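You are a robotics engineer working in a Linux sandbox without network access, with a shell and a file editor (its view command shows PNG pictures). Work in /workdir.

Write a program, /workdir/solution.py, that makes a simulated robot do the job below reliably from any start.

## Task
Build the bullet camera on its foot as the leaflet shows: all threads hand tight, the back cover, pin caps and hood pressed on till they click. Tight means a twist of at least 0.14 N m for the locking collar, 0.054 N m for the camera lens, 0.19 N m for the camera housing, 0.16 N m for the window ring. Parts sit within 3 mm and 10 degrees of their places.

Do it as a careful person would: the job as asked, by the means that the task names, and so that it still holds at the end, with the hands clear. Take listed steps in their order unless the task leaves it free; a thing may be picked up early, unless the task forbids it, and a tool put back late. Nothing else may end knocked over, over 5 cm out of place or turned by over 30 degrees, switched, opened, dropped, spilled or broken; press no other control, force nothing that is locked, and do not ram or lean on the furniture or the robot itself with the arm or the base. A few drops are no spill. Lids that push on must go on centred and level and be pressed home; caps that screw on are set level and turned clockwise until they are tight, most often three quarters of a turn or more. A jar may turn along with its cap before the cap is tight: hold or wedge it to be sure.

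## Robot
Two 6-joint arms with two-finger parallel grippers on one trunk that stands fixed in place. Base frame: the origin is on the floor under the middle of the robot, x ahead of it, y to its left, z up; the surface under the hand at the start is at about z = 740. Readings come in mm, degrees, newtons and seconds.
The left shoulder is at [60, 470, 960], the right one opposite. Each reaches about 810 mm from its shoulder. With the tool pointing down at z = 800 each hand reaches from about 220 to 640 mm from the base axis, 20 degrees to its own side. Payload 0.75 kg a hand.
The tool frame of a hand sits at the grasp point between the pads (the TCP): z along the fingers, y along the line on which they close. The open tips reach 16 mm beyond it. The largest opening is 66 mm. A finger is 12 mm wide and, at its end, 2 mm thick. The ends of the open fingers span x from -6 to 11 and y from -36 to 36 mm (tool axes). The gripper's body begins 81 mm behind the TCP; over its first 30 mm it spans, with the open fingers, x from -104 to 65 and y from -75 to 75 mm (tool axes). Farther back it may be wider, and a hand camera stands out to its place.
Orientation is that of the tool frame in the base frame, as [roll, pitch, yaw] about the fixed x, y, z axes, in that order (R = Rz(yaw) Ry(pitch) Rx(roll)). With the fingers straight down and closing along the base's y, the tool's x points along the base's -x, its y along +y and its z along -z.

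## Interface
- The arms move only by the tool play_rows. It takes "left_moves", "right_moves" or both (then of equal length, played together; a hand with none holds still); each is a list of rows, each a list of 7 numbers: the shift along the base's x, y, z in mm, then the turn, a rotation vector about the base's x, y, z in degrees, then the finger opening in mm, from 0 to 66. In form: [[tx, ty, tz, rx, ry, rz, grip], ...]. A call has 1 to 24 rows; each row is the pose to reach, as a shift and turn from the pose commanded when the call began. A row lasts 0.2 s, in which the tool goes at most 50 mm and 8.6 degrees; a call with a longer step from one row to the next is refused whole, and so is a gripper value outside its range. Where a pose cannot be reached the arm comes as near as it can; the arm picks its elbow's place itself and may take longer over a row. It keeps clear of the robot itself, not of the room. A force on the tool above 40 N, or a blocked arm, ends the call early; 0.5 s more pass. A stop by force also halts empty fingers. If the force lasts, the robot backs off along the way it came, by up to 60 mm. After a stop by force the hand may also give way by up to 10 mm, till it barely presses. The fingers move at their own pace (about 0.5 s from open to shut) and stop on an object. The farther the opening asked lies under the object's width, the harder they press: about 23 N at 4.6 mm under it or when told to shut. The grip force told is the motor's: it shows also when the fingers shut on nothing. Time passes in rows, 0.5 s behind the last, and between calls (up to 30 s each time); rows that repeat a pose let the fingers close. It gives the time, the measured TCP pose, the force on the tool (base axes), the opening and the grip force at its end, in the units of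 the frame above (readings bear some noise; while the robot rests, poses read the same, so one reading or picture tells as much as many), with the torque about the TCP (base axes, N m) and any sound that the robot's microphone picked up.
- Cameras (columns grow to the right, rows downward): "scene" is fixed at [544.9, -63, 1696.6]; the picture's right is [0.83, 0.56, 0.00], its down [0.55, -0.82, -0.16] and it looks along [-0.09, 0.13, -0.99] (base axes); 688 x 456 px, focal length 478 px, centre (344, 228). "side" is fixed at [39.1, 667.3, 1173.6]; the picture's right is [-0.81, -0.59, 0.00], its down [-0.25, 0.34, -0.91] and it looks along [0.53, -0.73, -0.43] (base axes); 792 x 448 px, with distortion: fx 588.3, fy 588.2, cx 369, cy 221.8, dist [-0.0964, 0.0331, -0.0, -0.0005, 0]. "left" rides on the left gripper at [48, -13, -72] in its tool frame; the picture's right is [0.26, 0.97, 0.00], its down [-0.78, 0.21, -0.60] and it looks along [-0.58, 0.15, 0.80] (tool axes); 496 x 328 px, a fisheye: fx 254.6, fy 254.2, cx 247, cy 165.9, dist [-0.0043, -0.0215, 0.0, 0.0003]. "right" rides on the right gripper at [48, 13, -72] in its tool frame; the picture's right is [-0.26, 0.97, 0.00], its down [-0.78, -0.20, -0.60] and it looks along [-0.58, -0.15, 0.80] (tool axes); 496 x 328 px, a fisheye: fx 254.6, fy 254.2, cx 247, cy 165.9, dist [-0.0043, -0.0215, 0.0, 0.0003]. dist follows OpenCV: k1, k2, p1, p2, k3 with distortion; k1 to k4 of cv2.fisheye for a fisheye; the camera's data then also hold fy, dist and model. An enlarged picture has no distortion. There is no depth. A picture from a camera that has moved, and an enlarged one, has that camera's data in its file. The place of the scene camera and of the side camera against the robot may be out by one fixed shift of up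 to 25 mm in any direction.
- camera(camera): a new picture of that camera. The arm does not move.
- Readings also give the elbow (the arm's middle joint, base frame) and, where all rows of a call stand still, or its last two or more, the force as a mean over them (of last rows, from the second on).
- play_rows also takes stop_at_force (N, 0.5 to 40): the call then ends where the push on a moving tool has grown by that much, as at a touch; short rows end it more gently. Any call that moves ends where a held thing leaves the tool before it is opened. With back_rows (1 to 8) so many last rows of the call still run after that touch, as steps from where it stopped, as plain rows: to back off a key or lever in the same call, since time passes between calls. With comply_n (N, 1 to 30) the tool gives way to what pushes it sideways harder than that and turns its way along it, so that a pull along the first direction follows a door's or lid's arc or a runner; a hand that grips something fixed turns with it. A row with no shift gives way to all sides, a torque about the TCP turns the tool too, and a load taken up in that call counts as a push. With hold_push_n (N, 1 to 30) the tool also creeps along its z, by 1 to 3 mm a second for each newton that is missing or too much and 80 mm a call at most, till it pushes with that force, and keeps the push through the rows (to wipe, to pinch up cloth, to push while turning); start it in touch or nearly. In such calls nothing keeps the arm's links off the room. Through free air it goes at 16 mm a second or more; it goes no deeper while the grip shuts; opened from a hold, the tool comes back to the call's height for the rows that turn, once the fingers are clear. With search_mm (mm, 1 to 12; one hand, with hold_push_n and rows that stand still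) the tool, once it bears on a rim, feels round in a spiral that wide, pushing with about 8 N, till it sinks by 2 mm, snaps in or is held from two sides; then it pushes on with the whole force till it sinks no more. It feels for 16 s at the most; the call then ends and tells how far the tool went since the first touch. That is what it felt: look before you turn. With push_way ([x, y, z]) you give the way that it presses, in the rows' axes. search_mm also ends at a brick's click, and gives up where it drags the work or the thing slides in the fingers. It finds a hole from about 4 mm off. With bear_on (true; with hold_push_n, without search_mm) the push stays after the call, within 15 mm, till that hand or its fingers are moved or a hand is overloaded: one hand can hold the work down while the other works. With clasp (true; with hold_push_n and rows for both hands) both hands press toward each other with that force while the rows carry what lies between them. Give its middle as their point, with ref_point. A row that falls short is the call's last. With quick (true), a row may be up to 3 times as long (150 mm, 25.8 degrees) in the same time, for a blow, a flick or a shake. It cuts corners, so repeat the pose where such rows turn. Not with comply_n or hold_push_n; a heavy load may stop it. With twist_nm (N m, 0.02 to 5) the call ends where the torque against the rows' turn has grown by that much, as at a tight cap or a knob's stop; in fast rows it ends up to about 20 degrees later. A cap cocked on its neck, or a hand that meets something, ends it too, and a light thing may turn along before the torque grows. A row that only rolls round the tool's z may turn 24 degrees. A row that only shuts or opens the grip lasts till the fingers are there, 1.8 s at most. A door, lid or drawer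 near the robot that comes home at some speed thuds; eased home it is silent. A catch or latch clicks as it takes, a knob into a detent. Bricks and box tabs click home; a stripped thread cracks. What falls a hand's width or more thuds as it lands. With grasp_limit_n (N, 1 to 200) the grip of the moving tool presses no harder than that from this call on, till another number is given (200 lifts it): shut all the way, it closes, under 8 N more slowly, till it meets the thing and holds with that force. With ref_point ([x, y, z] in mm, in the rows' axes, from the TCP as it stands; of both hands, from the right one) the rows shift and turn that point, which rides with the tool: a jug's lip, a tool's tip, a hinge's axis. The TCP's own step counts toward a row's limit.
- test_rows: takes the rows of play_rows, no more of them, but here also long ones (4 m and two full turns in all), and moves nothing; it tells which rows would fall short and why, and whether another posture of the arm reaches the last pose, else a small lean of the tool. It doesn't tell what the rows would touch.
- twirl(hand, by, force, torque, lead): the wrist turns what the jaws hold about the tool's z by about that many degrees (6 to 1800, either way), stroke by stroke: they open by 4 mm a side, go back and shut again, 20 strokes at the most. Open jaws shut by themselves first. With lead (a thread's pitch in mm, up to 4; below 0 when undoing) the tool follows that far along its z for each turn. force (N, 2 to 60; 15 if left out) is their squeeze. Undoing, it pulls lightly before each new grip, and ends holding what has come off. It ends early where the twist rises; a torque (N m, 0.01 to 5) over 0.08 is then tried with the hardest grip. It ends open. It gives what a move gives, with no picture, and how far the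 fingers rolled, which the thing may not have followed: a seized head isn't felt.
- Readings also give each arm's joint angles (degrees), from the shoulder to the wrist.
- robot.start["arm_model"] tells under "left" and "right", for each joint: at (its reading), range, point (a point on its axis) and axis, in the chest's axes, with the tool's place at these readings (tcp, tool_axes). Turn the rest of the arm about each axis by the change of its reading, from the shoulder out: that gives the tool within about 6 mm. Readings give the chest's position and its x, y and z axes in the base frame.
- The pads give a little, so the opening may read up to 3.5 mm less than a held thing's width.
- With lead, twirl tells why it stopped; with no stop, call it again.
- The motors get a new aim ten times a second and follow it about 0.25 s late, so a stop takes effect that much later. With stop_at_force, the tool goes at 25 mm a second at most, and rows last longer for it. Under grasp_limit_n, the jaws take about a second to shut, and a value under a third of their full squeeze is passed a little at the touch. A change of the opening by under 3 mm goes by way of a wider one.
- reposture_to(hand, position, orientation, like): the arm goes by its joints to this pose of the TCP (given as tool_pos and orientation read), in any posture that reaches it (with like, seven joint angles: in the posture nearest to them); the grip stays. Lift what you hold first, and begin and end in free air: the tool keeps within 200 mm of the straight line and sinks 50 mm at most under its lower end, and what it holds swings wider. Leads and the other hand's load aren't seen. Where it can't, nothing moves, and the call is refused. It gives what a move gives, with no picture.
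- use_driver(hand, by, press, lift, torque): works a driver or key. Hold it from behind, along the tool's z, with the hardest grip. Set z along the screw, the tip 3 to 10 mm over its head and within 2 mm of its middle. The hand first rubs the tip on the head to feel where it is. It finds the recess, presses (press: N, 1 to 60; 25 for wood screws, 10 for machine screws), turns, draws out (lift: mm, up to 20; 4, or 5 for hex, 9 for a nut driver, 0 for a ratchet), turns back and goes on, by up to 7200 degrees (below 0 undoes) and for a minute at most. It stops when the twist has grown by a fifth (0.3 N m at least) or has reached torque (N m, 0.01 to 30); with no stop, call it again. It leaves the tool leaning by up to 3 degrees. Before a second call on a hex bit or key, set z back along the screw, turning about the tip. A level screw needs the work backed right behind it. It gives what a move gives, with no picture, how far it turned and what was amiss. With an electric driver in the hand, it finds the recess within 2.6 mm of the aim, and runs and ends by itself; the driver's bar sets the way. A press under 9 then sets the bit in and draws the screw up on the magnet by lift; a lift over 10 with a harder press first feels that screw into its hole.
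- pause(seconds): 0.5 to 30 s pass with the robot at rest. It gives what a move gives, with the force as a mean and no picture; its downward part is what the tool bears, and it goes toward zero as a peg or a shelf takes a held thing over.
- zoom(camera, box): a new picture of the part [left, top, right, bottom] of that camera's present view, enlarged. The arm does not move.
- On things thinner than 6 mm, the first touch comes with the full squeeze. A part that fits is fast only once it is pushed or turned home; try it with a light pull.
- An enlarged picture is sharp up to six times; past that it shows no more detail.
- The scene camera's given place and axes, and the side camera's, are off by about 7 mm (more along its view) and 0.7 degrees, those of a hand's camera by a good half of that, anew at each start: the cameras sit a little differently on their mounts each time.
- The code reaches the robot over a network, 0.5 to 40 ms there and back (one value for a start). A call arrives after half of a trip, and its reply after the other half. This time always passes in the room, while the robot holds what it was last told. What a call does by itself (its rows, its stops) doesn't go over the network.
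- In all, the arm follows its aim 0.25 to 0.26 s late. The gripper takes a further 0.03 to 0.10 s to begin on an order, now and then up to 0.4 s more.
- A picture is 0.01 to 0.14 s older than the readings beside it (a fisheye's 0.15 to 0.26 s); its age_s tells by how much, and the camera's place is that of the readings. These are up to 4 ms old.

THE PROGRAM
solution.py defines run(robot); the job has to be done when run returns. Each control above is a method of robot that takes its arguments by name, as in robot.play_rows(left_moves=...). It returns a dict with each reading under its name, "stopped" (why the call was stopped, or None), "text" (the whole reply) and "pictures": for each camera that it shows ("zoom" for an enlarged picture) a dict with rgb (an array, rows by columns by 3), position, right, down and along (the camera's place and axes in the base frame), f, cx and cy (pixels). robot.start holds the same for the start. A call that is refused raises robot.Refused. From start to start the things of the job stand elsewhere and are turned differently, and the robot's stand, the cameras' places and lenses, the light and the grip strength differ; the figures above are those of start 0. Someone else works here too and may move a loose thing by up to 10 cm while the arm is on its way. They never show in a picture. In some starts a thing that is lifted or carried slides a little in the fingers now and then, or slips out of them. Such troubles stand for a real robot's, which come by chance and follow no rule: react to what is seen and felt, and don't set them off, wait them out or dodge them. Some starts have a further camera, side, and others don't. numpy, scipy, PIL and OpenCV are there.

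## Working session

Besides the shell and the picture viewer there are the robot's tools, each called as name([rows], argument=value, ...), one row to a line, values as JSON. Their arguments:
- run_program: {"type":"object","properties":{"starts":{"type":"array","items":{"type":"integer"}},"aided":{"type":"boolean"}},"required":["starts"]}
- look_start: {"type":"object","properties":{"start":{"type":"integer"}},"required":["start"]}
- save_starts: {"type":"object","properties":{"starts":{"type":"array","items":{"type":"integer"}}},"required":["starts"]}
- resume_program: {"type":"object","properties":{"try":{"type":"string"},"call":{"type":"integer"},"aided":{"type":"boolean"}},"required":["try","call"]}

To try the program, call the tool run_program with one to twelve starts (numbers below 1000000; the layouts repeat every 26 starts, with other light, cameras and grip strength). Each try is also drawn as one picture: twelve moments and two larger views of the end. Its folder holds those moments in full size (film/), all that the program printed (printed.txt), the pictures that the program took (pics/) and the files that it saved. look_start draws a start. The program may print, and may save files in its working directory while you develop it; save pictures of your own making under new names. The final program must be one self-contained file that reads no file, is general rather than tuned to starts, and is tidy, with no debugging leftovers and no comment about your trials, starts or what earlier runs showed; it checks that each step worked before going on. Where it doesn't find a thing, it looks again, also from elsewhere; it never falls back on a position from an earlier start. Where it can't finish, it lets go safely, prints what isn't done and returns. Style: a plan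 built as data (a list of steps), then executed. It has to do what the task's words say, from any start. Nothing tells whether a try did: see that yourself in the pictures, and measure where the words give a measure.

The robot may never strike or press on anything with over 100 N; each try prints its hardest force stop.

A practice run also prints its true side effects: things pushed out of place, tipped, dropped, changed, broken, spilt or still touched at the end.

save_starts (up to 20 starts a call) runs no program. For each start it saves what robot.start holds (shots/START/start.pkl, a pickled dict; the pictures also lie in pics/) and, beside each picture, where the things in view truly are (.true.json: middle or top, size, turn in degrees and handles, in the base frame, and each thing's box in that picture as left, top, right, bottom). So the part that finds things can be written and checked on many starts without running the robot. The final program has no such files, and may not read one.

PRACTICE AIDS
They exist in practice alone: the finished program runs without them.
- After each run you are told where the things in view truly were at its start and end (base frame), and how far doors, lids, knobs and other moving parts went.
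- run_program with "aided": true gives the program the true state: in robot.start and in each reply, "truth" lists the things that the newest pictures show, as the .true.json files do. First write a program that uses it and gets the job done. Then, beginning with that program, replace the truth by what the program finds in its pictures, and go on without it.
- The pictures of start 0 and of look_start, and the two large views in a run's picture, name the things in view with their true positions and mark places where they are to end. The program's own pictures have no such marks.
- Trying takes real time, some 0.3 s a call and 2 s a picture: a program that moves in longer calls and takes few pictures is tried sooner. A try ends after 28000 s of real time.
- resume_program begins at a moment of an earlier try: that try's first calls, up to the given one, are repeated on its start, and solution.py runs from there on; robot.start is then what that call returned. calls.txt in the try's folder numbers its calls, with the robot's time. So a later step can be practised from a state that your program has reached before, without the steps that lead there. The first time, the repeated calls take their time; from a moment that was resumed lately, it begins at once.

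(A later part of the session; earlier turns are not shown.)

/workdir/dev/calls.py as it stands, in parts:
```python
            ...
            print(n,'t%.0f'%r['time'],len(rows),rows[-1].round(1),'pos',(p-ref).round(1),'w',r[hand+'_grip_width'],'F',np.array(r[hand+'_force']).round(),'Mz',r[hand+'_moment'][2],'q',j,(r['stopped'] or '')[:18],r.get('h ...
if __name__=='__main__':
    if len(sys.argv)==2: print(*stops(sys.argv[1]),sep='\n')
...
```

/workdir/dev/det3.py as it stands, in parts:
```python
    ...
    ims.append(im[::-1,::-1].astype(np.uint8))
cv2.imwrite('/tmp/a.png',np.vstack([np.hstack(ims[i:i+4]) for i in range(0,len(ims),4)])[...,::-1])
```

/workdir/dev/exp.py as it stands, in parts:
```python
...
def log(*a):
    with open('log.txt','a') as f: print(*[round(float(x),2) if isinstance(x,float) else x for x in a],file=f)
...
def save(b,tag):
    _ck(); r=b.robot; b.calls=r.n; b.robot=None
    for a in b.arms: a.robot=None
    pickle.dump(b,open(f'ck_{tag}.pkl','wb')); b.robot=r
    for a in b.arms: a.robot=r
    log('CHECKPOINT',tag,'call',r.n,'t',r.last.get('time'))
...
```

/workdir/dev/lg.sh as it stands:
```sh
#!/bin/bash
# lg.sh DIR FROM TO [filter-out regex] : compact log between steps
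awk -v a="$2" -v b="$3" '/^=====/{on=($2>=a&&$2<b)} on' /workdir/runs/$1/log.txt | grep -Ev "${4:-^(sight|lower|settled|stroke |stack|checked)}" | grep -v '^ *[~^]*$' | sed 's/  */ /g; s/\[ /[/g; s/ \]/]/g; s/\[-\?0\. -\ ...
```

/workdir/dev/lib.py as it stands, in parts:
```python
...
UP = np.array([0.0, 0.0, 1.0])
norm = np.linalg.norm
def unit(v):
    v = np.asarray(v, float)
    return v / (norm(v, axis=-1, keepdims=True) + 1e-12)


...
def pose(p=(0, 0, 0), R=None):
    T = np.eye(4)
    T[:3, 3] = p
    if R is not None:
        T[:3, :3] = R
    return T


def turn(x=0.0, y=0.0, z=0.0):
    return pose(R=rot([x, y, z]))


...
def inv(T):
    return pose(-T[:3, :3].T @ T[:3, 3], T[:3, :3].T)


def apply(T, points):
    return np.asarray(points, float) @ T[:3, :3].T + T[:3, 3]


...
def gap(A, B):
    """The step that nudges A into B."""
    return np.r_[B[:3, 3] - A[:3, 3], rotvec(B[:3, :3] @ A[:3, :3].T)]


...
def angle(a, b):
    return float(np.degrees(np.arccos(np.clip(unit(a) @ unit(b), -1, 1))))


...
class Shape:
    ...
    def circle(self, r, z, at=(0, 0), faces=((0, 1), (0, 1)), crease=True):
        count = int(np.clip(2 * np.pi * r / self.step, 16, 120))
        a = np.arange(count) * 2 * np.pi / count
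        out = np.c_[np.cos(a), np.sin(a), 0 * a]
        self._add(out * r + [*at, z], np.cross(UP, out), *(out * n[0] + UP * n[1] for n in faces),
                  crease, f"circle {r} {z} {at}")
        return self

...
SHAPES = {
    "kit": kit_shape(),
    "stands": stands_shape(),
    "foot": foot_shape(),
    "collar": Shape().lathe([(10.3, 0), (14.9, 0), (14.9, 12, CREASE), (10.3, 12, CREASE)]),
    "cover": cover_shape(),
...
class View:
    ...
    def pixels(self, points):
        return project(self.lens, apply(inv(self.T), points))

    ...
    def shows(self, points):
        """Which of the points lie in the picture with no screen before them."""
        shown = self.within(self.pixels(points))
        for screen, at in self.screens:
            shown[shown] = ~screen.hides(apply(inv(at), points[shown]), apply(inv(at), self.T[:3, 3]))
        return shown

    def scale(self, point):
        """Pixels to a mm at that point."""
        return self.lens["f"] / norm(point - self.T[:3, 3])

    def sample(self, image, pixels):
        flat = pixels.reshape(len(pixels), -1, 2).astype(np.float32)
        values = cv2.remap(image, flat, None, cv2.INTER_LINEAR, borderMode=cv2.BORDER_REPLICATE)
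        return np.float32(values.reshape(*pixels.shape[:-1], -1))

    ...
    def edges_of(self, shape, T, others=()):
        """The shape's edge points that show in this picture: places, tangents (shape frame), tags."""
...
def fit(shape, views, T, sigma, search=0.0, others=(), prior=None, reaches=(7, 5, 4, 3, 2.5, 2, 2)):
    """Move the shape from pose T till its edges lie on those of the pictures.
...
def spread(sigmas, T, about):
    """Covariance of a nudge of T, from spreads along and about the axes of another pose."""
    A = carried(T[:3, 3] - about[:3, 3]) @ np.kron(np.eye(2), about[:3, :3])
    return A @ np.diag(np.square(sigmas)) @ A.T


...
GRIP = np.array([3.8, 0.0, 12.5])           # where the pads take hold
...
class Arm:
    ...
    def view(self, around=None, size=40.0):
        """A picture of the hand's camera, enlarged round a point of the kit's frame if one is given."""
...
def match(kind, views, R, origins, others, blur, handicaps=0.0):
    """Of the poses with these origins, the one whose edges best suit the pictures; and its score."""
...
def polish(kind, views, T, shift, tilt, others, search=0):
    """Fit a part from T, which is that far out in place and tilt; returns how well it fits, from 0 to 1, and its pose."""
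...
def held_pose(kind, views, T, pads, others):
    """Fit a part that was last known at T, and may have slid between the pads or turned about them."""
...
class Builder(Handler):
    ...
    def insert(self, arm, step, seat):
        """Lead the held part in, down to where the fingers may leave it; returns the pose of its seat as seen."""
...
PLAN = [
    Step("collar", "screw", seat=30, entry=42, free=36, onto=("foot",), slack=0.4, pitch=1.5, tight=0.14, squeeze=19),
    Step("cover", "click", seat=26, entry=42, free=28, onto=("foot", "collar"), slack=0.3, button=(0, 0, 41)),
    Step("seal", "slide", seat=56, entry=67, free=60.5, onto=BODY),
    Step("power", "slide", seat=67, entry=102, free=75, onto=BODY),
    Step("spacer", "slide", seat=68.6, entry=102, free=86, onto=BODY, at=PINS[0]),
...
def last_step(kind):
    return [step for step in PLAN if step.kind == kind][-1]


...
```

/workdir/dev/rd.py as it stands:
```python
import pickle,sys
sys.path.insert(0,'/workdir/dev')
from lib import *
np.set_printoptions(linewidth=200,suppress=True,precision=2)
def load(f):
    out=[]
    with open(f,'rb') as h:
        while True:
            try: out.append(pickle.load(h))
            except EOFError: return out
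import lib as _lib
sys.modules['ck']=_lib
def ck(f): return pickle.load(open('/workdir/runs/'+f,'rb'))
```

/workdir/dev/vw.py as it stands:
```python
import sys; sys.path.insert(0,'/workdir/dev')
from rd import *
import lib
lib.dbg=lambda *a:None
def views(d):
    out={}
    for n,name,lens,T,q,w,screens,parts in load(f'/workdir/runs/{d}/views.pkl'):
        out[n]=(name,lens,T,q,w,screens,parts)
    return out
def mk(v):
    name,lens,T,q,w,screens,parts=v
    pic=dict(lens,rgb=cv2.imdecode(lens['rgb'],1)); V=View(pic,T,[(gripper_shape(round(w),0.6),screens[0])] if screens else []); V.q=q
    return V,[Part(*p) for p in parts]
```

```bash
cd /workdir; ls runs/037_start1/ | grep -E "^v(001|002|014|015|018|019|174|175|182|183|188|193)_"; cat > /tmp/r1.py <<'E'
import sys; sys.path.insert(0,'/workdir/dev')
from vw import *
vs=views('037_start1')
ims=[]
for n in (1,2,14,15,18,19,174,175,182,183,188,193):
    V,parts=mk(vs[n]); im=cv2.resize(V.rgb,(380,380)); cv2.putText(im,f'{n} {vs[n][0]}',(5,20),0,0.6,(255,255,0),2); ims.append(im)
M=np.vstack([np.hstack(ims[i:i+4]) for i in (0,4,8)])
cv2.imwrite('/tmp/a.png',M[...,::-1])
E
python /tmp/r1.py; grep -E "v(1|2|14|15|18|19|174|175|182|183|188|193) " runs/037_start1/log.txt | cut -c1-200
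```

```text
v001_inspected.jpg
v002_inspected.jpg
v014_inspected.jpg
v015_inspected.jpg
v018_inspected.jpg
v019_inspected.jpg
v174_inspected.jpg
v175_inspected.jpg
v182_inspected.jpg
v183_inspected.jpg
v188_seen.jpg
v193_stack.jpg
inspected v1 housing 0.91/0 [0. 0. 0. 0. 0. 0.] at [104.5 -25.5   0.1] tilt 0.0 TRUE 104 -25 0.0 y-8 t0
inspected v14 housing 0.76/0 [0. 0. 0. 0. 0. 0.] at [112.6 -28.3  12.1] tilt 49.0 TRUE 130 -37 2.0 y-2 t49
inspected v18 housing 0.88/0 [0. 0. 0. 0. 0. 0.] at [-159.4 -163.4   28.8] tilt 90.3 TRUE -132 -163 1.0 y180 t90
inspected v174 housing 0.92/0 [0. 0. 0. 0. 0. 0.] at [-153.3 -137.4   28.4] tilt 90.2 TRUE -126 -138 1.0 y-1 t90
inspected v182 housing 0.89/0 [0. 0. 0. 0. 0. 0.] at [-197.8 -126.    28.7] tilt 90.2 TRUE -170 -126 1.0 y180 t90
seen v188 housing 0.87/0 [-0.   0.9  1.2  0.   0.5 -0.4] at [-197.3 -121.1   29.9] tilt 90.6 TRUE -169 -122 1.0 y0 t90
stack v193  0.87/311 [-0.5 -0.5  0.1 -0.1 -0.1  0. ] at [ 0.5 -0.6 30.1] tilt 0.2 [-1.8 -1.7  1.4]
placed v193 housing 0.62/404 [ 0.6  0.5 -7.3  0.3 -0.1 -0. ] at [ 1.1 -0.1 57. ] tilt 0.4 TRUE 1 0 56.0 y-9 t180
```

View /tmp/a.png

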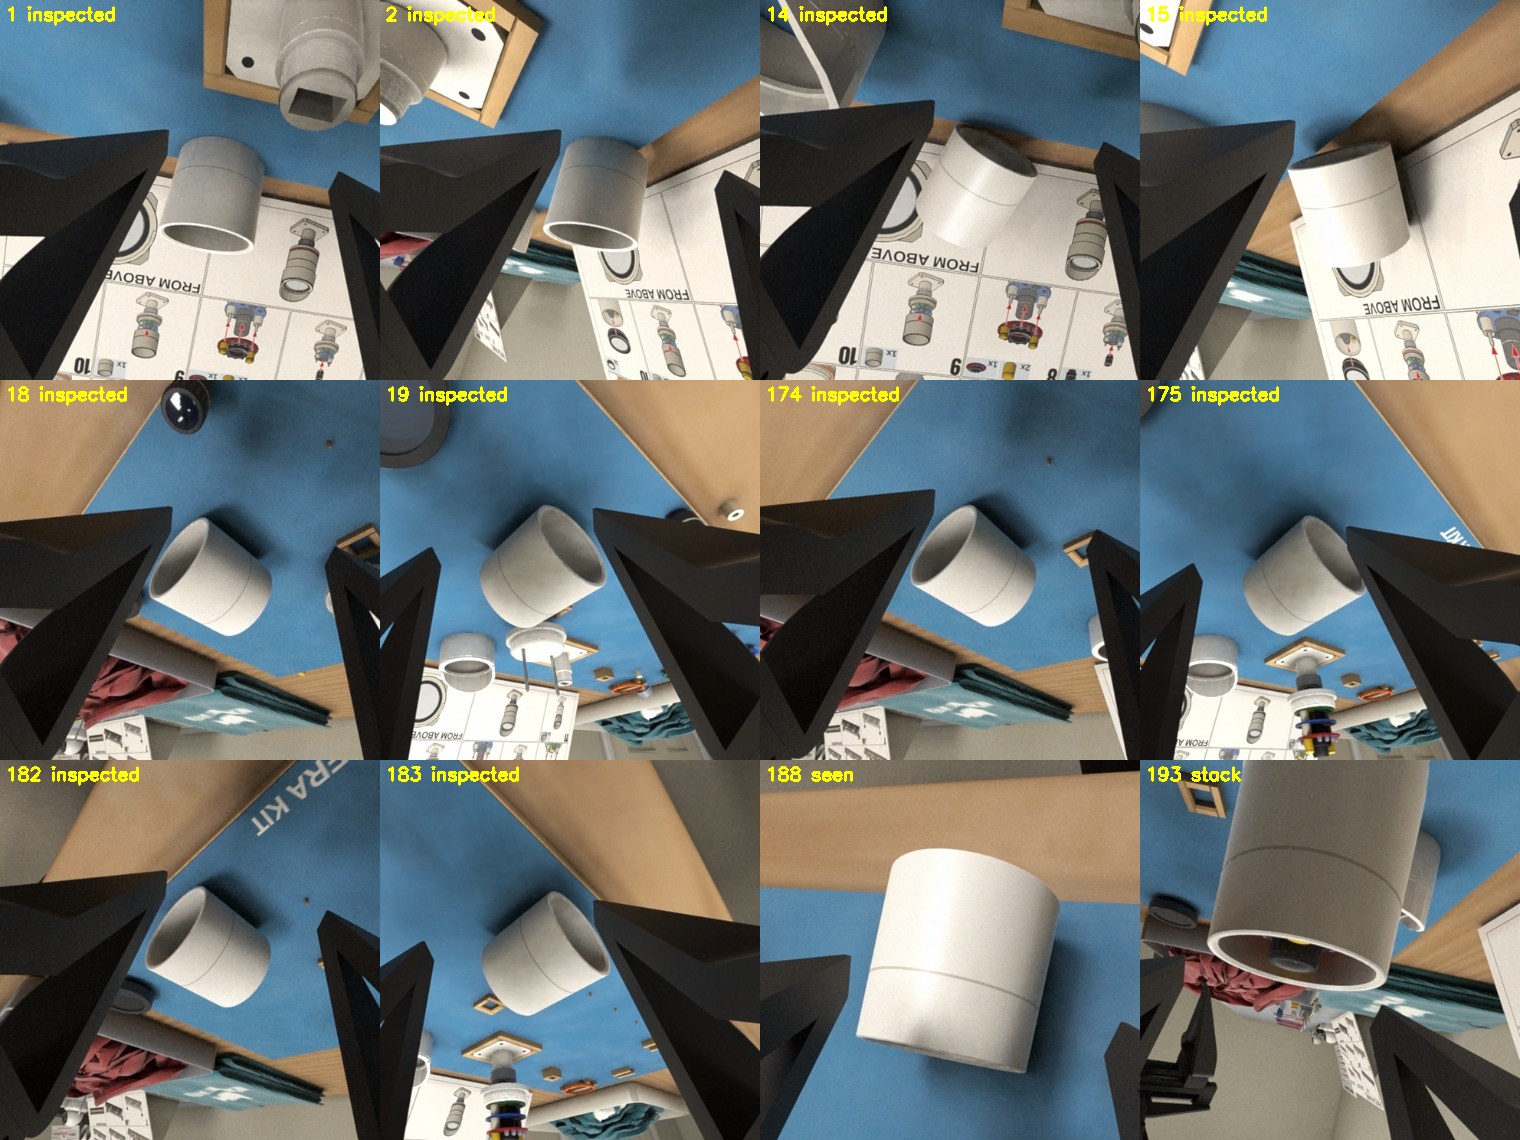

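```bash
cd /workdir; cat > /tmp/r2.py <<'E'
import sys,glob,re; sys.path.insert(0,'/workdir/dev')
from vw import *
def prof(view,T):
    a=np.radians(np.arange(0,360,5)); out=np.c_[np.cos(a),np.sin(a),0*a]
    zs=np.arange(8,46.1,.25)
    pts=apply(T,28*out[:,None]+zs[:,None]*UP)
    mid=pts[:,len(zs)//2]
    ok=((unit(view.T[:3,3]-mid)*(out@T[:3,:3].T)).sum(1)>0.35)&view.shows(pts[:,40])&view.shows(pts[:,110])
    if ok.sum()<3: return None
    g=np.log(view.sample(view.rgb,view.pixels(pts[ok])).mean(2)+10).mean(0)
    d=(g[:-12]+g[12:])/2-g[6:-6]
    z=zs[6:-6]
    lo=np.abs(z-18.5)<3; hi=np.abs(z-35.5)<3
    return ok.sum(),z[lo][d[lo].argmax()],d[lo].max().round(3),z[hi][d[hi].argmax()],d[hi].max().round(3)
for d in sorted(glob.glob('/workdir/runs/03[67]_start*')):
    L=[l for l in open(d+'/log.txt') if re.match(r'(inspected|seen) v\d+ housing',l)]
    if not L: continue
    vs=views(d.split('/')[-1])
    for l in L[:9]:
        n=int(l.split()[1][1:]); V,parts=mk(vs[n]); h=[p for p in parts if p.kind=='housing']
        if not h: continue
        T=h[0].T
        ns=[n,n+1] if l.startswith('insp') else [n]
        Vs=[mk(vs[k])[0] for k in ns]
        if l.startswith('seen'): q,T=polish('housing',Vs,T,(3,3,.7),2,[],4)
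        print(d[-11:],l.split()[0],n,[prof(v,T) for v in Vs],l.split()[-1])
E
python /tmp/r2.py 2>&1 | sed 's/np.float..//g;s/np.int64//g;s/[()]//g' | cut -c1-150
```

```text
/036_start0 inspected 1 [19, 20.5, 0.175, 34.25, 0.008, 17, 19.0, 0.111, 32.75, 0.003] t12
/036_start0 seen 159 [14, 20.25, 0.238, 34.0, 0.004] t11
036_start12 seen 159 [None] t0
036_start12 seen 161 [10, 20.0, 0.238, 36.75, 0.003] t0
036_start16 seen 143 [12, 20.0, 0.19, 36.5, 0.003] t0
/036_start2 seen 153 [17, 20.0, 0.237, 33.5, 0.005] t0
036_start21 seen 164 [17, 20.0, 0.203, 37.5, 0.006] t0
/036_start5 seen 144 [17, 20.25, 0.188, 33.5, 0.004] t0
/036_start8 seen 150 [12, 20.25, 0.14, 33.25, 0.013] t0
/036_start9 seen 162 [12, 20.0, 0.163, 35.25, 0.01] t0
/037_start1 inspected 1 [23, 20.5, 0.117, 36.75, 0.003, 23, 20.5, 0.106, 34.75, 0.004] t0
/037_start1 seen 13 [16, 20.5, 0.187, 33.5, 0.009] t0
/037_start1 inspected 14 [23, 19.5, 0.153, 35.0, 0.003, 25, 20.0, 0.143, 35.0, 0.004] t49
/037_start1 seen 16 [22, 20.0, 0.199, 34.5, 0.006] t49
/037_start1 inspected 18 [22, 21.25, 0.004, 34.0, 0.106, 22, 16.25, 0.004, 33.0, 0.138] t90
/037_start1 inspected 65 [23, 17.5, 0.005, 33.75, 0.099, 23, 16.75, 0.002, 33.25, 0.133] t90
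/037_start1 seen 173 [23, 20.0, 0.003, 33.25, 0.202] t90
/037_start1 inspected 174 [22, 19.5, 0.006, 33.5, 0.107, 23, 20.0, 0.003, 33.25, 0.156] t90
/037_start1 inspected 178 [23, 20.0, 0.006, 33.5, 0.108, 23, 17.0, 0.004, 33.25, 0.149] t90
037_start10 seen 157 [16, 20.5, 0.222, 38.25, 0.013] t0
037_start11 seen 149 [5, 20.25, 0.126, 32.75, 0.003] t0
037_start15 seen 153 [16, 20.5, 0.181, 33.75, 0.007] t0
037_start17 seen 208 [9, 20.0, 0.141, 35.5, 0.005] t0
037_start23 seen 168 [None] t0
/037_start3 seen 167 [17, 20.0, 0.224, 32.75, 0.003] t0
/037_start3 inspected 175 [18, 18.75, 0.103, 36.5, 0.047, 14, 20.5, 0.018, 36.25, 0.004] t0
/037_start3 inspected 179 [19, 16.25, 0.031, 35.5, 0.015, 23, 21.25, 0.023, 34.5, 0.041] t0
/037_start3 inspected 183 [19, 19.5, 0.042, 36.75, 0.017, 15, 20.75, 0.065, 36.75, 0.068] t0
/037_start3 inspected 185 [21, 19.75, 0.028, 36.75, 0.027, 18, 15.75, 0.045, 33.75, 0.044] t0
/037_start3 inspected 187 [24, 19.5, 0.048, 33.75, 0.071, 25, 16.75, 0.028, 34.75, 0.048] t0
/037_start3 inspected 191 [18, 15.75, 0.029, 36.5, 0.047, 18, 20.25, 0.064, 33.25, 0.06] t0
/037_start3 inspected 195 [20, 16.0, 0.045, 35.25, 0.012, 23, 21.25, 0.026, 34.0, 0.037] t0
/037_start4 inspected 3 [18, 17.5, 0.031, 33.25, 0.004, 23, 20.5, 0.123, 37.5, 0.001] t16
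/037_start7 inspected 1 [20, 20.0, 0.064, 33.0, 0.002, 22, 20.5, 0.007, 35.25, 0.002] t11
```

```bash
cd /workdir; for s in 1 6; do echo == $s; dev/lg.sh 037_start$s 2 3 '^(sight|settled|stack|checked|found|plan|seen|closed)' | head -60 | cut -c1-130; done; grep -h -A0 "^inserted" runs/03[67]_start*/log.txt | wc -l
```

```text
== 1
===== 2 seal t 657.3 call 448 cpu 109 real 1006 rss 259
lower 0 [0.01 -0.03 3.24] [4.6 -1.1 1.3]
lower 0 [-0.54 0.54 1.01] [2.5 -0.9 4.2]
lower 0 [-0.08 0.57 0.69] [-11.3 2.1 2.5]
held v45 seal 0.90/339 [-1.6 1. 0.7 0.8 -0.8 0.] at [-2.1 -0.2 74.4] tilt 1.5 TRUE -2 0 74.0 y-31 t2
lower 0 [-0.3 0.06 7.55] [7.6 -5.2 0.4]
lower 0 [0.07 0.06 4.66] [-12.7 8. 1.7]
lower 0 [-0.71 -0.04 1.42] [6.7 -5.8 0.]
lower 0 [-0.27 -0.37 -0.84] [5.6 -4.6 3.4]
held v47 seal 0.85/189 [-0.4 0.1 0.2 3.3 5.5 0.] at [0.5 -0.3 59.9] tilt 7.0 TRUE 1 -1 60.0 y-31 t7
inserted -0.84 [-0.04 0. 3.78 4.77 5.31 -0.25]
held v49 seal 0.94/336 [0. 0. 0. -0.2 -0.5 0.] at [2.8 2.4 74.4] tilt 0.5 TRUE 3 2 74.0 y-31 t1
lower 0 [1.45 -1.49 9.27] [4. -1.9 2.4]
lower 0 [0.42 -0.39 7.66] [4.3 -3.7 2.3]
lower 0 [1.07 -1.02 6.62] [4.5 -2.7 3.6]
lower 0 [1.38 -1.25 5.61] [1.7 -0.3 5.1]
lower 0 [1.28 -1.35 5.01] [0.5 -0.9 4.8]
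lower 0 [0.9 -1.19 3.6] [3.5 -1.2 5.]
lower 0 [1.35 -1.29 2.41] [-1.8 2.8 6.3]
lower 0 [1.46 -1.42 1.99] [1.3 0.1 7.3]
lower 0 [1.56 -1.42 1.99] [1.9 0. 8.4]
lower 1 [1.14 -1.27 2.12] [-1.6 3.6 3.2]
lower 2 [-0.07 -0.45 1.71] [-0.2 -1.5 -2.]
lower 3 [-0.61 0.09 1.42] [4.8 -4.4 0.9]
lower 4 [-0.04 -0.52 1.02] [-2.8 3.7 5.6]
lower 5 [0.51 -0.7 0.79] [3.2 -3.4 8.9]
lower 6 [0.53 -0.62 0.79] [3.2 -3.1 9.3]
lower 7 [0.32 -0.57 0.67] [4.3 -3.7 8.1]
held v51 seal 0.89/199 [-0.3 0.2 0.2 6. 10.1 -0.2] at [1.2 -0.8 61.5] tilt 10.7 TRUE 2 -1 61.0 y-31 t11
inserted 0.67 [0.44 -0.28 5.3 5.66 9.22 0.23]
held v53 seal 0.96/327 [-0.1 0. -0. -0.1 -0.3 0.] at [0.6 -0.7 72.9] tilt 0.4 TRUE 1 -1 73.0 y-31 t0
lower 0 [0.84 -0.18 7.63] [2.3 -1.7 3.2]
lower 0 [0.53 0.1 5.82] [-0.9 -0.5 4.4]
lower 0 [0.67 0.09 5.62] [1.9 -1.1 5.3]
lower 1 [-1.75 0.09 5.1] [-7.2 8.4 1.]
lower 2 [0.2 -1.14 5.12] [0.7 -3. 3.9]
lower 3 [0.9 -0.03 9.83] [-4.4 2.1 -3.2]
lower 4 [0.3 0.27 6.35] [7.5 -5.2 -1.3]
lower 5 [-0.03 -0.18 4.52] [7.3 -5. 1.4]
lower 0 [0.27 -0.47 4.54] [2.1 -0.2 4.3]
lower 1 [-0.55 -1.3 5.21] [-7.7 8.1 1.6]
lower 2 [0.62 -1.52 5.47] [-12.2 7.9 3.]
lower 3 [-1.07 -0.32 4.3] [-4.9 2.7 -1.3]
lower 4 [0.89 -1.31 3.56] [-10.5 5.9 4.8]
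lower 0 [1.32 -1.44 2.14] [6.3 -4.6 1.7]
lower 0 [1.5 -1.54 1.93] [6.7 -3.7 5.2]
lower 1 [1.24 -1.51 2.01] [0.9 -2.5 1.5]
lower 2 [0.34 -0.88 1.92] [-5.6 3.6 1.4]
lower 3 [-0.24 -0.2 1.62] [-1.7 0.9 -0.3]
lower 4 [0.52 -0.47 1.31] [5.8 -3.3 6.1]
lower 5 [0.08 -0.42 1.32] [-8. 5.7 3.9]
lower 6 [0.36 -0.58 1.3] [0. 0.8 7.2]
lower 7 [0.43 -0.51 1.3] [-4. -0.3 5.1]
lower 8 [0.48 -0.81 1.34] [-1.5 1.7 8.3]
held v55 seal 0.79/194 [-0.1 0.1 0.2 6. 9.9 -0.2] at [2.1 -1.1 61.8] tilt 11.3 TRUE 2 -1 62.0 y-31 t12
inserted 1.34 [1.01 -0.42 5.87 6. 9.51 0.08]
TROUBLE the seal has turned too far in the fingers
held v57 seal 0.93/209 [0.5 0.7 -0.6 -0.2 0.4 -0.] at [44.7 232.2 15.9] tilt 0.9 TRUE 44 231 16.0 y39 t1
lower 0 [0.85 -0. 3.96] [-6.2 5. 5.3]
lower 0 [0.42 1.25 1.82] [4.5 -1.1 2.6]
== 6
===== 2 seal t 566.0 call 405 cpu 97 real 943 rss 252
lower 0 [-0.29 0.16 3.7] [1.9 -2.5 3.3]
lower 0 [-1.12 0.29 0.24] [1.7 -1.9 3.3]
held v38 seal 0.67/283 [-1.2 1.1 2.3 -1.9 1.8 0.2] at [-2.6 -0.4 79.2] tilt 2.6 TRUE -2 -1 79.0 y-51 t3
held v40 seal 0.91/282 [-0.1 -0.1 -0.1 -0.3 0.3 0.] at [2.4 1.9 79.] tilt 0.9 TRUE 3 1 79.0 y-50 t1
lower 0 [0.3 -0.49 5.53] [-15.7 16.1 2.5]
lower 0 [-0.62 0.46 4.31] [2.2 -1.9 -1.9]
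lower 0 [1.03 -1.59 5.34] [-4.2 6.4 4.5]
lower 1 [-0.61 -0.77 4.22] [0.6 -1.4 -2.4]
lower 2 [-0.9 -0.3 4.23] [15.8 -18.7 -3.2]
lower 3 [-1.17 0.31 4.23] [18. -18.2 -2.4]
lower 4 [0.36 -0.19 4.03] [-13.5 15. 5.5]
lower 5 [0.02 0.03 4.03] [-9.6 9.6 1.4]
lower 6 [1.07 -3.51 3.97] [8.8 -9.9 7.8]
lower 7 [0.67 -0.98 3.65] [-3.4 3.3 1.7]
lower 8 [-0.82 0.36 4.32] [10.3 -8.5 -2.4]
held v42 seal 0.93/206 [-0.5 0.3 0.1 0.4 0.7 0.1] at [-1.5 1.7 64.9] tilt 0.8 TRUE -1 1 65.0 y-50 t1
inserted 4.32 [-0.92 0.9 8.53 0.03 1.67 -0.63]
held v44 seal 0.91/276 [0.4 -0.3 -0.1 -0.1 -0.3 -0.] at [-1. 1.5 74.1] tilt 0.4 TRUE 0 1 74.0 y-50 t0
lower 0 [1.27 -0.67 8.57] [-15.6 17.5 2.1]
lower 0 [-0.38 0.3 8.16] [-9.6 9.4 -1.6]
lower 0 [2.68 -1.13 6.78] [-11.2 13.9 2.4]
lower 0 [2.03 -2.09 13.58] [-12.7 12.5 -0.4]
lower 0 [-0.53 0.84 5.06] [18.2 -18.9 -3.6]
lower 0 [-0.35 0.59 4.87] [17. -17. -1.2]
lower 1 [-1.36 0.98 4.94] [-3.3 5.6 -1.]
lower 2 [0.84 -1.16 5.17] [-16.4 15.1 6.]
lower 3 [0.24 0.2 4.96] [-5.8 9. -0.4]
lower 4 [1.67 -2.54 5.08] [-17.2 17.8 5.3]
lower 5 [-0.13 -0.78 5.05] [-4.4 4.8 -1.5]
lower 6 [-0. -1.15 4.97] [14.2 -17.5 -3.2]
lower 7 [0.15 -0.81 5.07] [14.7 -13.4 -2.4]
lower 8 [-0.18 -0.62 5.06] [0.1 -0.6 -1.2]
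held v46 seal 0.61/213 [-0.4 0.4 -0.3 0.2 1.6 0.1] at [-0.8 0.4 64.9] tilt 2.5 TRUE 0 -1 65.0 y-50 t4
inserted 5.06 [-0.75 0.31 8.61 1.07 2.63 -0.19]
held v48 seal 0.62/265 [0.3 -0. -0.1 0. -0.3 -0.1] at [0. -0.3 77.8] tilt 0.6 TRUE 0 -1 78.0 y-50 t2
lower 0 [0.22 1.4 5.84] [-13.8 15.2 2.5]
lower 0 [0.87 -0.53 4.95] [-15.7 17.2 4.5]
lower 0 [0.06 -0.07 4.65] [1.8 -2.1 -1.6]
lower 1 [-0.87 0.31 4.74] [9.5 -9. -2.7]
lower 2 [-0.9 0.46 4.54] [15.7 -17.1 -3.1]
lower 3 [-1.2 0.77 4.74] [16.2 -18.4 -3.5]
lower 4 [0.66 -0.14 4.75] [-7.1 7.6 4.8]
lower 5 [-0.44 0.47 4.84] [-6.3 5.7 -0.6]
lower 6 [0.84 -2.45 4.48] [8.7 -9. 6.1]
lower 7 [0.9 -0.94 4.37] [-1.8 -0.4 1.6]
lower 8 [-0.36 0.29 4.74] [5.5 -3.1 -0.9]
held v50 seal 0.93/203 [-0.6 0. 0.7 3. 3.6 0.2] at [-0.6 0.6 65.5] tilt 5.0 TRUE 0 0 66.0 y-49 t5
inserted 4.74 [-0.53 0.37 9.53 3.45 3.87 -0.37]
held v52 seal 0.85/263 [0.2 -0.2 -0. -0.1 -0.1 0.] at [-0.7 -0.1 74.1] tilt 0.1 TRUE 0 -1 75.0 y-49 t0
lower 0 [-0.72 1.6 6.62] [15.4 -16.8 -4.7]
lower 0 [-0.1 0.3 5.27] [11.1 -12.5 1.5]
lower 0 [0.41 -0.32 5.59] [0.6 -0.3 6.6]
lower 1 [-0.07 -0.11 5.46] [-11.1 14.8 5.4]
lower 2 [-0.03 -0.19 5.37] [-7.4 7.3 4.8]
lower 3 [-0.28 0.01 5.26] [-5.2 6.1 0.6]
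lower 4 [0.74 -1.39 5.09] [5.1 -5.9 5.5]
lower 5 [0.16 -0.54 5.27] [-6.2 7.8 2.9]
lower 6 [0.3 -0.85 5.36] [-14. 14.3 4.2]
lower 7 [0.12 -0.9 5.26] [1.2 -2.1 -0.5]
587
```

```bash
cd /workdir; cat > /tmp/ins.py <<'E'
import glob,re,sys,numpy as np
sys.path.insert(0,'dev'); import lib
from lib import *
import collections
pat=sys.argv[1]
N=collections.Counter(); out=collections.defaultdict(list)
for d in sorted(glob.glob(f'runs/{pat}_start*')):
    i=-1
    for l in open(d+'/log.txt'):
        if l.startswith('====='): i=int(l.split()[1]); 
        if l.startswith('held'): sh=l.split()[3]
        if l.startswith('inserted'):
            v=[float(x) for x in re.findall(r'-?\d+\.\d*',l)]; off=np.array(v[1:7]); st=PLAN[i]; N[st.kind]+=1
            ok=off[2] < min(st.free + 2.5, st.entry - 0.4) - st.seat and norm(off[:2]) < 2.5 and norm(off[3:5]) < 7
            if not ok: out[st.kind].append(f"{d[6:8]}s{d.split('start')[1]}:z{off[2]+st.seat:.1f} l{norm(off[:2]):.1f} t{norm(off[3:5]):.0f} q{sh[1:4]}")
for k in out: print(k,N[k],len(out[k]),'entry',last_step(k).entry,'free',last_step(k).free,'|',' | '.join(out[k][:30]))
print(N)
E
python /tmp/ins.py '03[67]'
```

```text
sensor 19 1 entry 102 free 83 | 36s12:z102.2 l2.3 t0 q.78
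spacer 73 5 entry 102 free 90 | 36s2:z86.9 l2.6 t4 q.66 | 36s21:z89.9 l0.5 t8 q.69 | 37s11:z96.2 l0.5 t3 q.78 | 37s11:z89.1 l1.7 t9 q.64 | 37s13:z91.9 l0.6 t14 q.56
cap 32 2 entry 102 free 96.5 | 36s21:z101.5 l0.9 t1 q.83 | 36s9:z100.9 l0.6 t1 q.64
seal 35 17 entry 67 free 60.5 | 36s9:z61.4 l0.9 t7 q.67 | 37s1:z59.8 l0.0 t7 q.85 | 37s1:z61.3 l0.5 t11 q.89 | 37s1:z61.9 l1.1 t11 q.79 | 37s18:z63.5 l1.0 t1 q.95 | 37s18:z63.4 l1.0 t2 q.94 | 37s18:z63.5 l1.1 t1 q.97 | 37s18:z63.5 l0.6 t1 q.95 | 37s18:z63.6 l0.4 t2 q.92 | 37s18:z63.2 l0.2 t1 q.89 | 37s3:z68.0 l1.1 t1 q.97 | 37s6:z64.5 l1.3 t2 q.93 | 37s6:z64.6 l0.8 t3 q.61 | 37s6:z65.5 l0.6 t5 q.93 | 37s6:z64.6 l0.9 t2 q.68 | 37s6:z65.3 l1.0 t2 q.92 | 37s6:z64.8 l0.8 t2 q.74
infrared 18 3 entry 109.8 free 95 | 37s10:z101.0 l0.9 t2 q.70 | 37s10:z96.0 l0.1 t8 q.70 | 37s23:z109.5 l1.6 t1 q.76
cover 21 2 entry 42 free 28 | 37s13:z40.6 l1.7 t2 q.80 | 37s23:z31.7 l0.1 t4 q.85
housing 15 1 entry 106.5 free 64.3 | 37s3:z64.3 l2.6 t0 q.70
Counter({'spacer': 73, 'seal': 35, 'cap': 32, 'cover': 21, 'collar': 20, 'power': 19, 'sensor': 19, 'infrared': 18, 'lens': 15, 'housing': 15, 'window': 14, 'hood': 13})
```

```bash
cd /workdir; dev/lg.sh 037_start13 4 9 '^(sight|settled|lower|checked|found|plan|seen|closed)' | grep -B8 -A3 "inserted.* 14\|t1[0-9]" | head -40 | cut -c1-140; echo; grep -h "^held" runs/03[67]_start*/log.txt | python -c "
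import sys,re,collections,numpy as np
D=collections.defaultdict(list)
for l in sys.stdin:
    m=re.match(r'held v\d+ (\w+) ([\d.]+)/\d+ \[(.*?)\].*tilt ([\d.]+) TRUE.* t(\d+)',l)
    if m:
        g=np.array(m[3].split(),float); D[m[1]].append((float(m[2]),np.linalg.norm(g[:3]),np.linalg.norm(g[3:5]),float(m[4]),float(m[5])))
for k,v in D.items():
    v=np.array(v); bad=v[np.abs(v[:,3]-v[:,4])>3.5]
    print(k,len(v),'share pct',np.percentile(v[:,0],[0,10,50]).round(2),'bad',[tuple(float(round(x,2)) for x in b) for b in bad[:12]])
"
```

```text
held v80 sensor 0.77/337 [0. 0.2 0.1 0.2 -0.4 -0.] at [0.2 0.4 82.] tilt 0.2 TRUE -1 1 82.0 y0 t1
inserted -0.92 [-0.64 0.52 2.34 0.48 0.31 -0.56]
stack v82 0.81/545 [0.1 -0.1 -0. -0.1 -0.1 -0.] at [1.3 -0.6 30.] tilt 0.2 [-2.1 -0.9 1.2]
placed v82 sensor 0.82/374 [0.6 -0. 0.2 -0.1 -0.2 -0.4] at [1.9 -0.7 79.8] tilt 0.3 TRUE 1 0 80.0 y0 t0
===== 7 spacer t 779.3 call 619 cpu 100 real 1227 rss 256
stack v85 0.81/360 [-1.6 0.1 -0.7 -0.3 0. -0.1] at [-0.2 -0.6 29.3] tilt 0.3 [-1.2 -1.6 2.3]
held v85 spacer 0.44/75 [-2.1 -0.4 2. 2. 12.3 -0.] at [0.6 -17. 115.1] tilt 12.0 TRUE 2 -16 115.5 y54 t1
stack v87 0.81/345 [0.1 0.8 -0.4 0. 0. 0.] at [-0.1 0.1 29.6] tilt 0.0 [-1.5 -2. 2.1]
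held v87 spacer 0.45/69 [0.3 -0.1 0. -0.2 0.4 0.] at [-0.9 -17.5 111.5] tilt 0.8 TRUE -1 -17 112.5 y54 t11
stack v89 0.79/568 [0.3 -0.7 -0.3 0.2 0. 0.4] at [0.2 -0.6 29.7] tilt 0.2 [-0.8 -1.4 1.7]
held v89 spacer 0.56/70 [0.2 0.6 1.5 -2.3 -14.1 0.1] at [0.8 -18.2 91.5] tilt 14.0 TRUE 0 -18 91.5 y54 t11
inserted 1.11 [0.43 -0.35 10.72 -3.05 -13.67 -0.5]
stack v91 0.22/346 [-2.9 1.2 0.3 0.2 0. -0.2] at [-2.7 0.7 30.3] tilt 0.2 [-0.9 2.7 3.8]
TROUBLE the camera's body is not where it was

cap 96 share pct [0.47 0.53 0.7 ] bad [(0.48, 2.01, 9.65, 10.0, 1.0), (0.48, 4.49, 9.47, 9.3, 0.0), (0.57, 3.57, 10.67, 10.8, 1.0), (0.57, 0.77, 0.5, 1.1, 10.0), (0.8, 0.94, 1.3, 0.4, 9.0), (0.49, 2.43, 8.93, 8.6, 1.0), (0.48, 0.2, 0.91, 0.5, 9.0), (0.64, 0.81, 0.2, 0.9, 9.0), (0.51, 0.73, 2.06, 1.5, 10.0), (0.71, 0.54, 1.71, 1.5, 9.0), (0.53, 3.12, 3.61, 3.6, 0.0), (0.8, 0.14, 6.51, 6.9, 3.0)]
spacer 205 share pct [0.44 0.62 0.74] bad [(0.77, 2.66, 4.32, 4.3, 0.0), (0.75, 2.44, 6.53, 5.4, 1.0), (0.86, 3.57, 3.99, 4.1, 0.0), (0.69, 2.05, 5.11, 5.6, 2.0), (0.85, 0.41, 0.1, 0.0, 4.0), (0.79, 1.02, 3.89, 3.7, 0.0), (0.75, 0.24, 0.5, 0.4, 4.0), (0.68, 2.98, 7.75, 7.3, 0.0), (0.76, 0.17, 1.91, 1.7, 7.0), (0.77, 1.11, 5.42, 4.8, 1.0), (0.69, 0.93, 5.14, 4.8, 1.0), (0.77, 2.41, 5.98, 5.8, 2.0)]
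collar 47 share pct [0.44 0.67 0.75] bad []
cover 46 share pct [0.78 0.8  0.84] bad []
seal 90 share pct [0.33 0.61 0.92] bad [(0.37, 1.42, 1.24, 1.4, 5.0), (0.89, 1.87, 13.01, 12.7, 1.0)]
power 51 share pct [0.4  0.7  0.83] bad []
sensor 52 share pct [0.24 0.41 0.76] bad [(0.27, 2.85, 5.12, 5.6, 13.0), (0.31, 1.98, 0.41, 1.8, 16.0), (0.24, 3.64, 5.14, 5.0, 14.0), (0.28, 3.49, 0.89, 1.2, 16.0), (0.41, 0.71, 1.24, 1.5, 6.0), (0.36, 1.63, 1.02, 0.1, 5.0)]
lens 34 share pct [0.72 0.75 0.82] bad []
infrared 47 share pct [0.27 0.53 0.68] bad [(0.27, 2.56, 0.45, 1.0, 8.0), (0.49, 3.46, 2.77, 3.0, 9.0), (0.45, 3.55, 2.41, 1.6, 6.0)]
housing 35 share pct [0.27 0.69 0.84] bad [(0.68, 0.46, 0.64, 0.8, 179.0), (0.8, 1.39, 0.1, 0.6, 179.0), (0.27, 7.58, 3.89, 5.6, 0.0)]
window 30 share pct [0.29 0.49 0.62] bad []
hood 33 share pct [0.59 0.63 0.75] bad []
```

```bash
cd /workdir; cat > /tmp/h1.py <<'E'
import sys,glob,re,pickle; sys.path.insert(0,'/workdir/dev')
from vw import *
data=[]
for d in sorted(glob.glob('/workdir/runs/03[67]_start*')):
    vs=None; first=False; prev=''
    for l in open(d+'/log.txt'):
        if l.startswith('closed'): first=True
        m=re.match(r'held v(\d+) (spacer|cap) ([\d.]+)/\d+ .*tilt ([\d.]+) TRUE (\S+) (\S+) (\S+) .* t(\d+)',l)
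        if m and prev.startswith('stack'):
            vs=vs or views(d.split('/')[-1]); n=int(m[1])
            data.append((d[-11:],n,m[2],first,float(m[3]),float(m[4]),float(m[8]),vs[n],vs[n+1]))
        if l.startswith('held'): first=False
        prev=l
pickle.dump(data,open('/tmp/held.pkl','wb')); print(len(data),sum(x[3] for x in data))
E
python /tmp/h1.py; cat > /tmp/h2.py <<'E'
import sys,pickle; sys.path.insert(0,'/workdir/dev')
from vw import *
data=pickle.load(open('/tmp/held.pkl','rb'))
def setup(x):
    d,n,kind,first,sh,tilt,tt,a,b=x
    own,parts=mk(a); side,_=mk(b); side.screens+=own.screens
    own.slop=side.slop=0.03,1.2
    tool=a[5][0]; pads=tool@pose(GRIP)
    part=min([p for p in parts if p.kind==kind and not p.fitted],key=lambda p:norm(p.middle-pads[:3,3]))
    others=[(p.shape,p.T) for p in parts if p is not part and norm(p.middle-part.middle)<110]
    return kind,[own,side],part.T,pads,others
if __name__=='__main__':
  ims=[]
  for x in data:
    if x[3] and abs(x[5]-x[6])>3.5:
        kind,V,T,pads,others=setup(x)
        near=fit(SHAPES[kind],V,T,spread((1.5,.4,1.5,1,3,1),T,pads),0,others,reaches=(7,5,4,3,2.5,2))
        f=held_pose(kind,V,T,pads,others)
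        print(x[:7],'prior %.1f near %.2f t%.1f d%.1f | now %.2f t%.1f d%.1f'%(angle(T[:3,2],UP),near.share,angle(near.T[:3,2],UP),norm(gap(T,near.T)[:3]),f.share,angle(f.T[:3,2],UP),norm(gap(T,f.T)[:3])))
        for v in V:
            im=v.rgb.copy(); p,t,g=v.edges_of(SHAPES[kind],f.T,others); c=v.pixels(f.T[:3,3]+UP*5); s=v.scale(f.T[:3,3])
            k=240/(26*s); M=np.array([[k,0,120-k*c[0]],[0,k,120-k*c[1]]]); im=cv2.warpAffine(im,M,(240,240),flags=cv2.INTER_CUBIC)
            for q in v.pixels(apply(f.T,p)): cv2.circle(im,tuple(np.int32(M@[*q,1])),1,(255,0,255),-1)
            ims.append(im)
  ims=ims[:24]; ims+=[ims[0]*0]*(-len(ims)%6)
  cv2.imwrite('/tmp/a.png',np.vstack([np.hstack(ims[i:i+6]) for i in range(0,len(ims),6)])[...,::-1])
E
python /tmp/h2.py
```

```text
276 100
('/036_start0', 74, 'spacer', True, 0.77, 4.3, 0.0) prior 0.1 near 0.15 t0.3 d0.8 | now 0.81 t4.1 d2.6
('/036_start0', 145, 'cap', True, 0.48, 10.0, 1.0) prior 0.9 near 0.34 t1.3 d0.2 | now 0.52 t10.5 d2.0
('/036_start2', 57, 'spacer', True, 0.79, 3.7, 0.0) prior 0.4 near 0.64 t1.8 d0.7 | now 0.74 t3.7 d1.1
('/036_start2', 128, 'cap', True, 0.48, 9.3, 0.0) prior 0.4 near 0.19 t0.4 d0.4 | now 0.53 t4.3 d4.0
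('036_start21', 96, 'spacer', True, 0.68, 7.3, 0.0) prior 0.6 near 0.31 t0.6 d0.3 | now 0.77 t6.8 d2.9
('/036_start5', 132, 'cap', True, 0.57, 10.8, 1.0) prior 0.2 near 0.31 t0.5 d1.1 | now 0.61 t10.9 d3.6
('/036_start8', 79, 'spacer', True, 0.69, 4.8, 1.0) prior 0.5 near 0.65 t1.0 d1.0 | now 0.71 t4.7 d1.0
('/036_start9', 146, 'cap', True, 0.49, 8.6, 1.0) prior 0.4 near 0.36 t0.9 d0.5 | now 0.56 t8.5 d2.4
('037_start11', 93, 'spacer', True, 0.58, 5.5, 0.0) prior 0.3 near 0.22 t0.7 d0.1 | now 0.60 t4.6 d3.1
('037_start13', 85, 'spacer', True, 0.44, 12.0, 1.0) prior 0.5 near 0.23 t0.3 d1.1 | now 0.42 t14.2 d2.3
('037_start15', 59, 'spacer', True, 0.74, 4.3, 0.0) prior 0.5 near 0.72 t1.2 d0.3 | now 0.78 t4.4 d0.8
('037_start15', 91, 'spacer', True, 0.84, 4.4, 178.0) prior 0.6 near 0.76 t4.3 d1.3 | now 0.85 t4.6 d1.5
('037_start17', 150, 'spacer', True, 0.55, 4.2, 0.0) prior 0.1 near 0.47 t1.8 d0.7 | now 0.62 t0.9 d1.2
('037_start23', 89, 'spacer', True, 0.65, 5.0, 1.0) prior 0.9 near 0.20 t1.8 d0.8 | now 0.67 t4.9 d1.7
('037_start23', 156, 'cap', True, 0.53, 3.6, 0.0) prior 0.1 near 0.24 t0.9 d0.6 | now 0.55 t3.5 d3.1
('/037_start3', 133, 'cap', True, 0.55, 9.5, 1.0) prior 0.5 near 0.26 t1.6 d0.7 | now 0.53 t9.5 d1.9
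('/037_start3', 155, 'cap', True, 0.67, 3.8, 0.0) prior 0.5 near 0.29 t1.5 d0.5 | now 0.75 t3.2 d1.8
('/037_start6', 82, 'spacer', True, 0.48, 15.7, 1.0) prior 0.4 near 0.34 t1.1 d0.1 | now 0.52 t30.9 d3.6
('/037_start7', 74, 'spacer', True, 0.64, 5.4, 1.0) prior 0.4 near 0.49 t0.1 d0.5 | now 0.61 t5.5 d0.5
('/037_start7', 83, 'spacer', True, 0.74, 3.9, 0.0) prior 0.1 near 0.57 t0.1 d0.6 | now 0.78 t3.9 d0.6
('/037_start7', 101, 'spacer', True, 0.65, 4.8, 0.0) prior 0.1 near 0.66 t1.6 d0.6 | now 0.66 t1.6 d0.6
```

View /tmp/a.png

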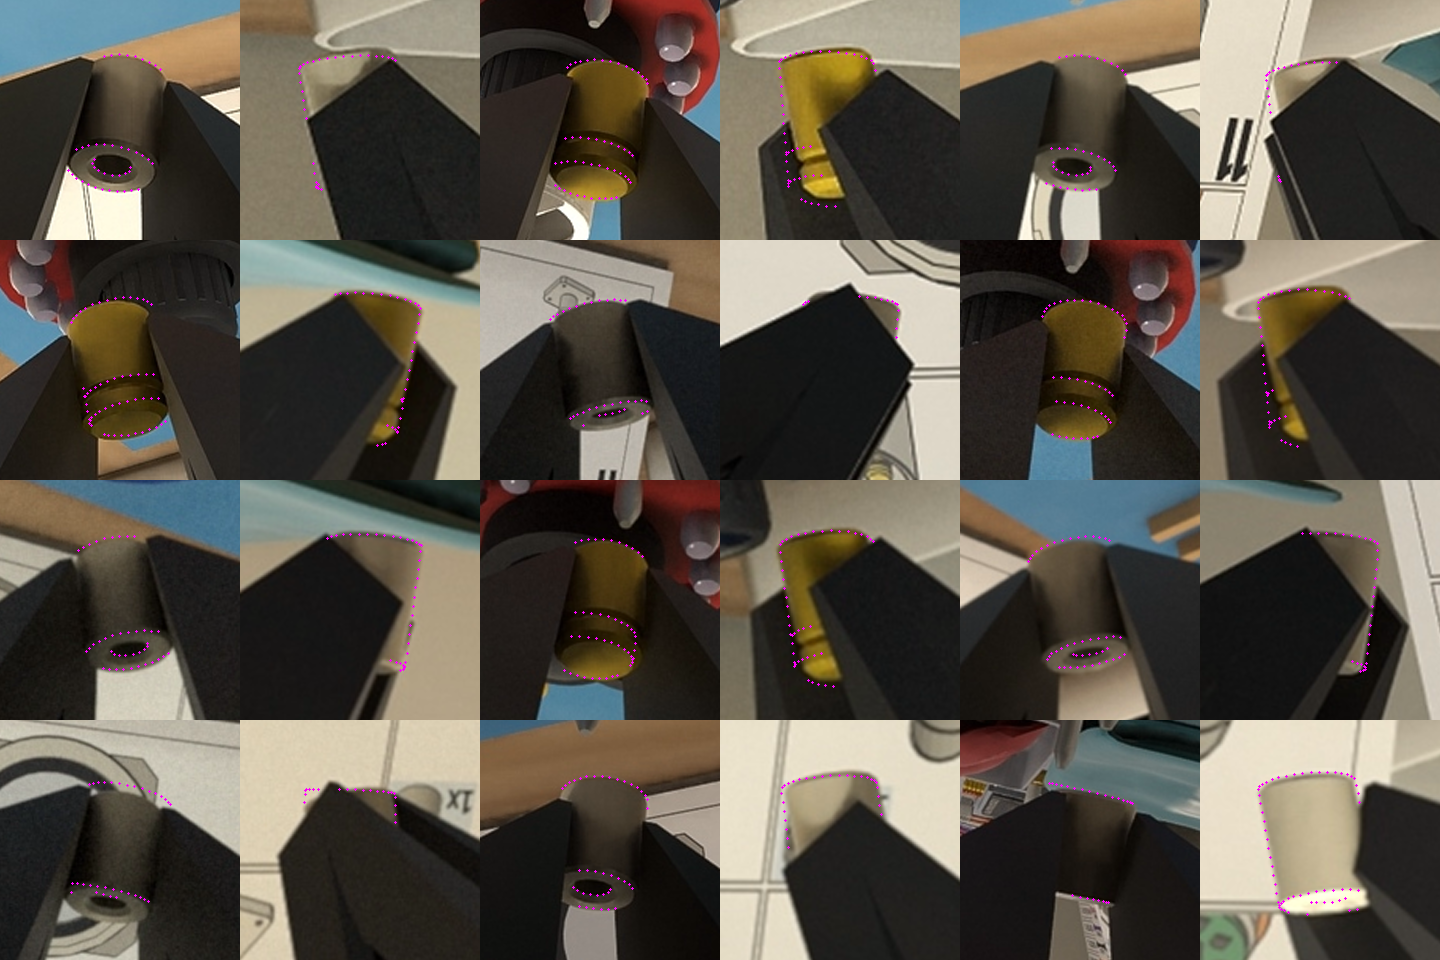

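```bash
cd /workdir; cat > /tmp/h3.py <<'E'
import sys; sys.path.insert(0,'/tmp')
from h2 import *
def held2(kind, views, T, pads, others, pen=0.012, st=1.5, n0=2):
    def settled(start):
        found = fit(SHAPES[kind], views, start, spread((1.5, 0.4, 1.5, 1, st, 1), start, pads), 0, others, reaches=(7, 5, 4, 3, 2.5, 2))
        step = gap(pads, found.T @ inv(T) @ pads)
        return found.share - 0.008 * norm(step[:3]) - pen * norm(step[3:]), found
    results = [settled(T)]
    if results[0][0] < 0.8:
        ticks, options = np.arange(-7, 7.1, 0.7), []
        slides = np.array([(x, y, z) for x in ticks for y in (-0.6, 0, 0.6) for z in ticks if np.hypot(x, z) < 8])
        for pivot in (0, -5, 5, -10, 10, -16, 16, -23, 23, -30, 30):
            P = pads @ turn(y=pivot) @ inv(pads) @ T
            handicaps = 0.004 * norm(slides, axis=1) + 0.001 * abs(pivot)
            options.append(match(kind, views, P[:3, :3], P[:3, 3] + slides @ pads[:3, :3].T, others, 5, handicaps))
        results += [settled(P) for _, P in options[:1]+sorted(options[1:], key=lambda option: -option[0])[:2]]
    return max(results, key=lambda result: result[0])[1]
import time
R=[]
for x in data:
    if not x[3]: continue
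    a=setup(x); tt=min(x[6],180-x[6])
    fs=[held_pose(*a),held2(*a,pen=0.003,st=3),held2(*a),held2(*a,pen=0.02,st=1)]
    R.append([x[2]=='cap',tt]+[angle(f.T[:3,2],UP) for f in fs]+[f.share for f in fs]+[norm((f.T-fs[0].T)[:2,3]) for f in fs])
R=np.array(R); np.save('/tmp/R.npy',R)
for c in (0,1):
    r=R[R[:,0]==c]; e=np.abs(r[:,2:6]-r[:,1:2]); print('cap' if c else 'spacer',len(r),'rms',np.sqrt((e**2).mean(0)).round(1),'>3.5',(e>3.5).sum(0),'share',r[:,6:10].mean(0).round(2),'min',r[:,6:10].min(0).round(2),'moved',r[:,10:].max(0).round(1))
print(R[R[:,1]>2.5].round(1))
E
time python /tmp/h3.py
```

```text
spacer 70 rms [4.8 4.3 2.5 2. ] >3.5 [13  9 10 13] share [0.74 0.75 0.74 0.73] min [0.42 0.52 0.51 0.32] moved [0.  3.7 3.9 3.6]
cap 30 rms [3.7 2.4 1.5 0.9] >3.5 [7 3 3 1] share [0.64 0.65 0.65 0.64] min [0.51 0.51 0.46 0.43] moved [0.  0.8 0.9 4. ]
[]
real	1m15.219s
user	1m13.680s
sys	0m1.720s
```

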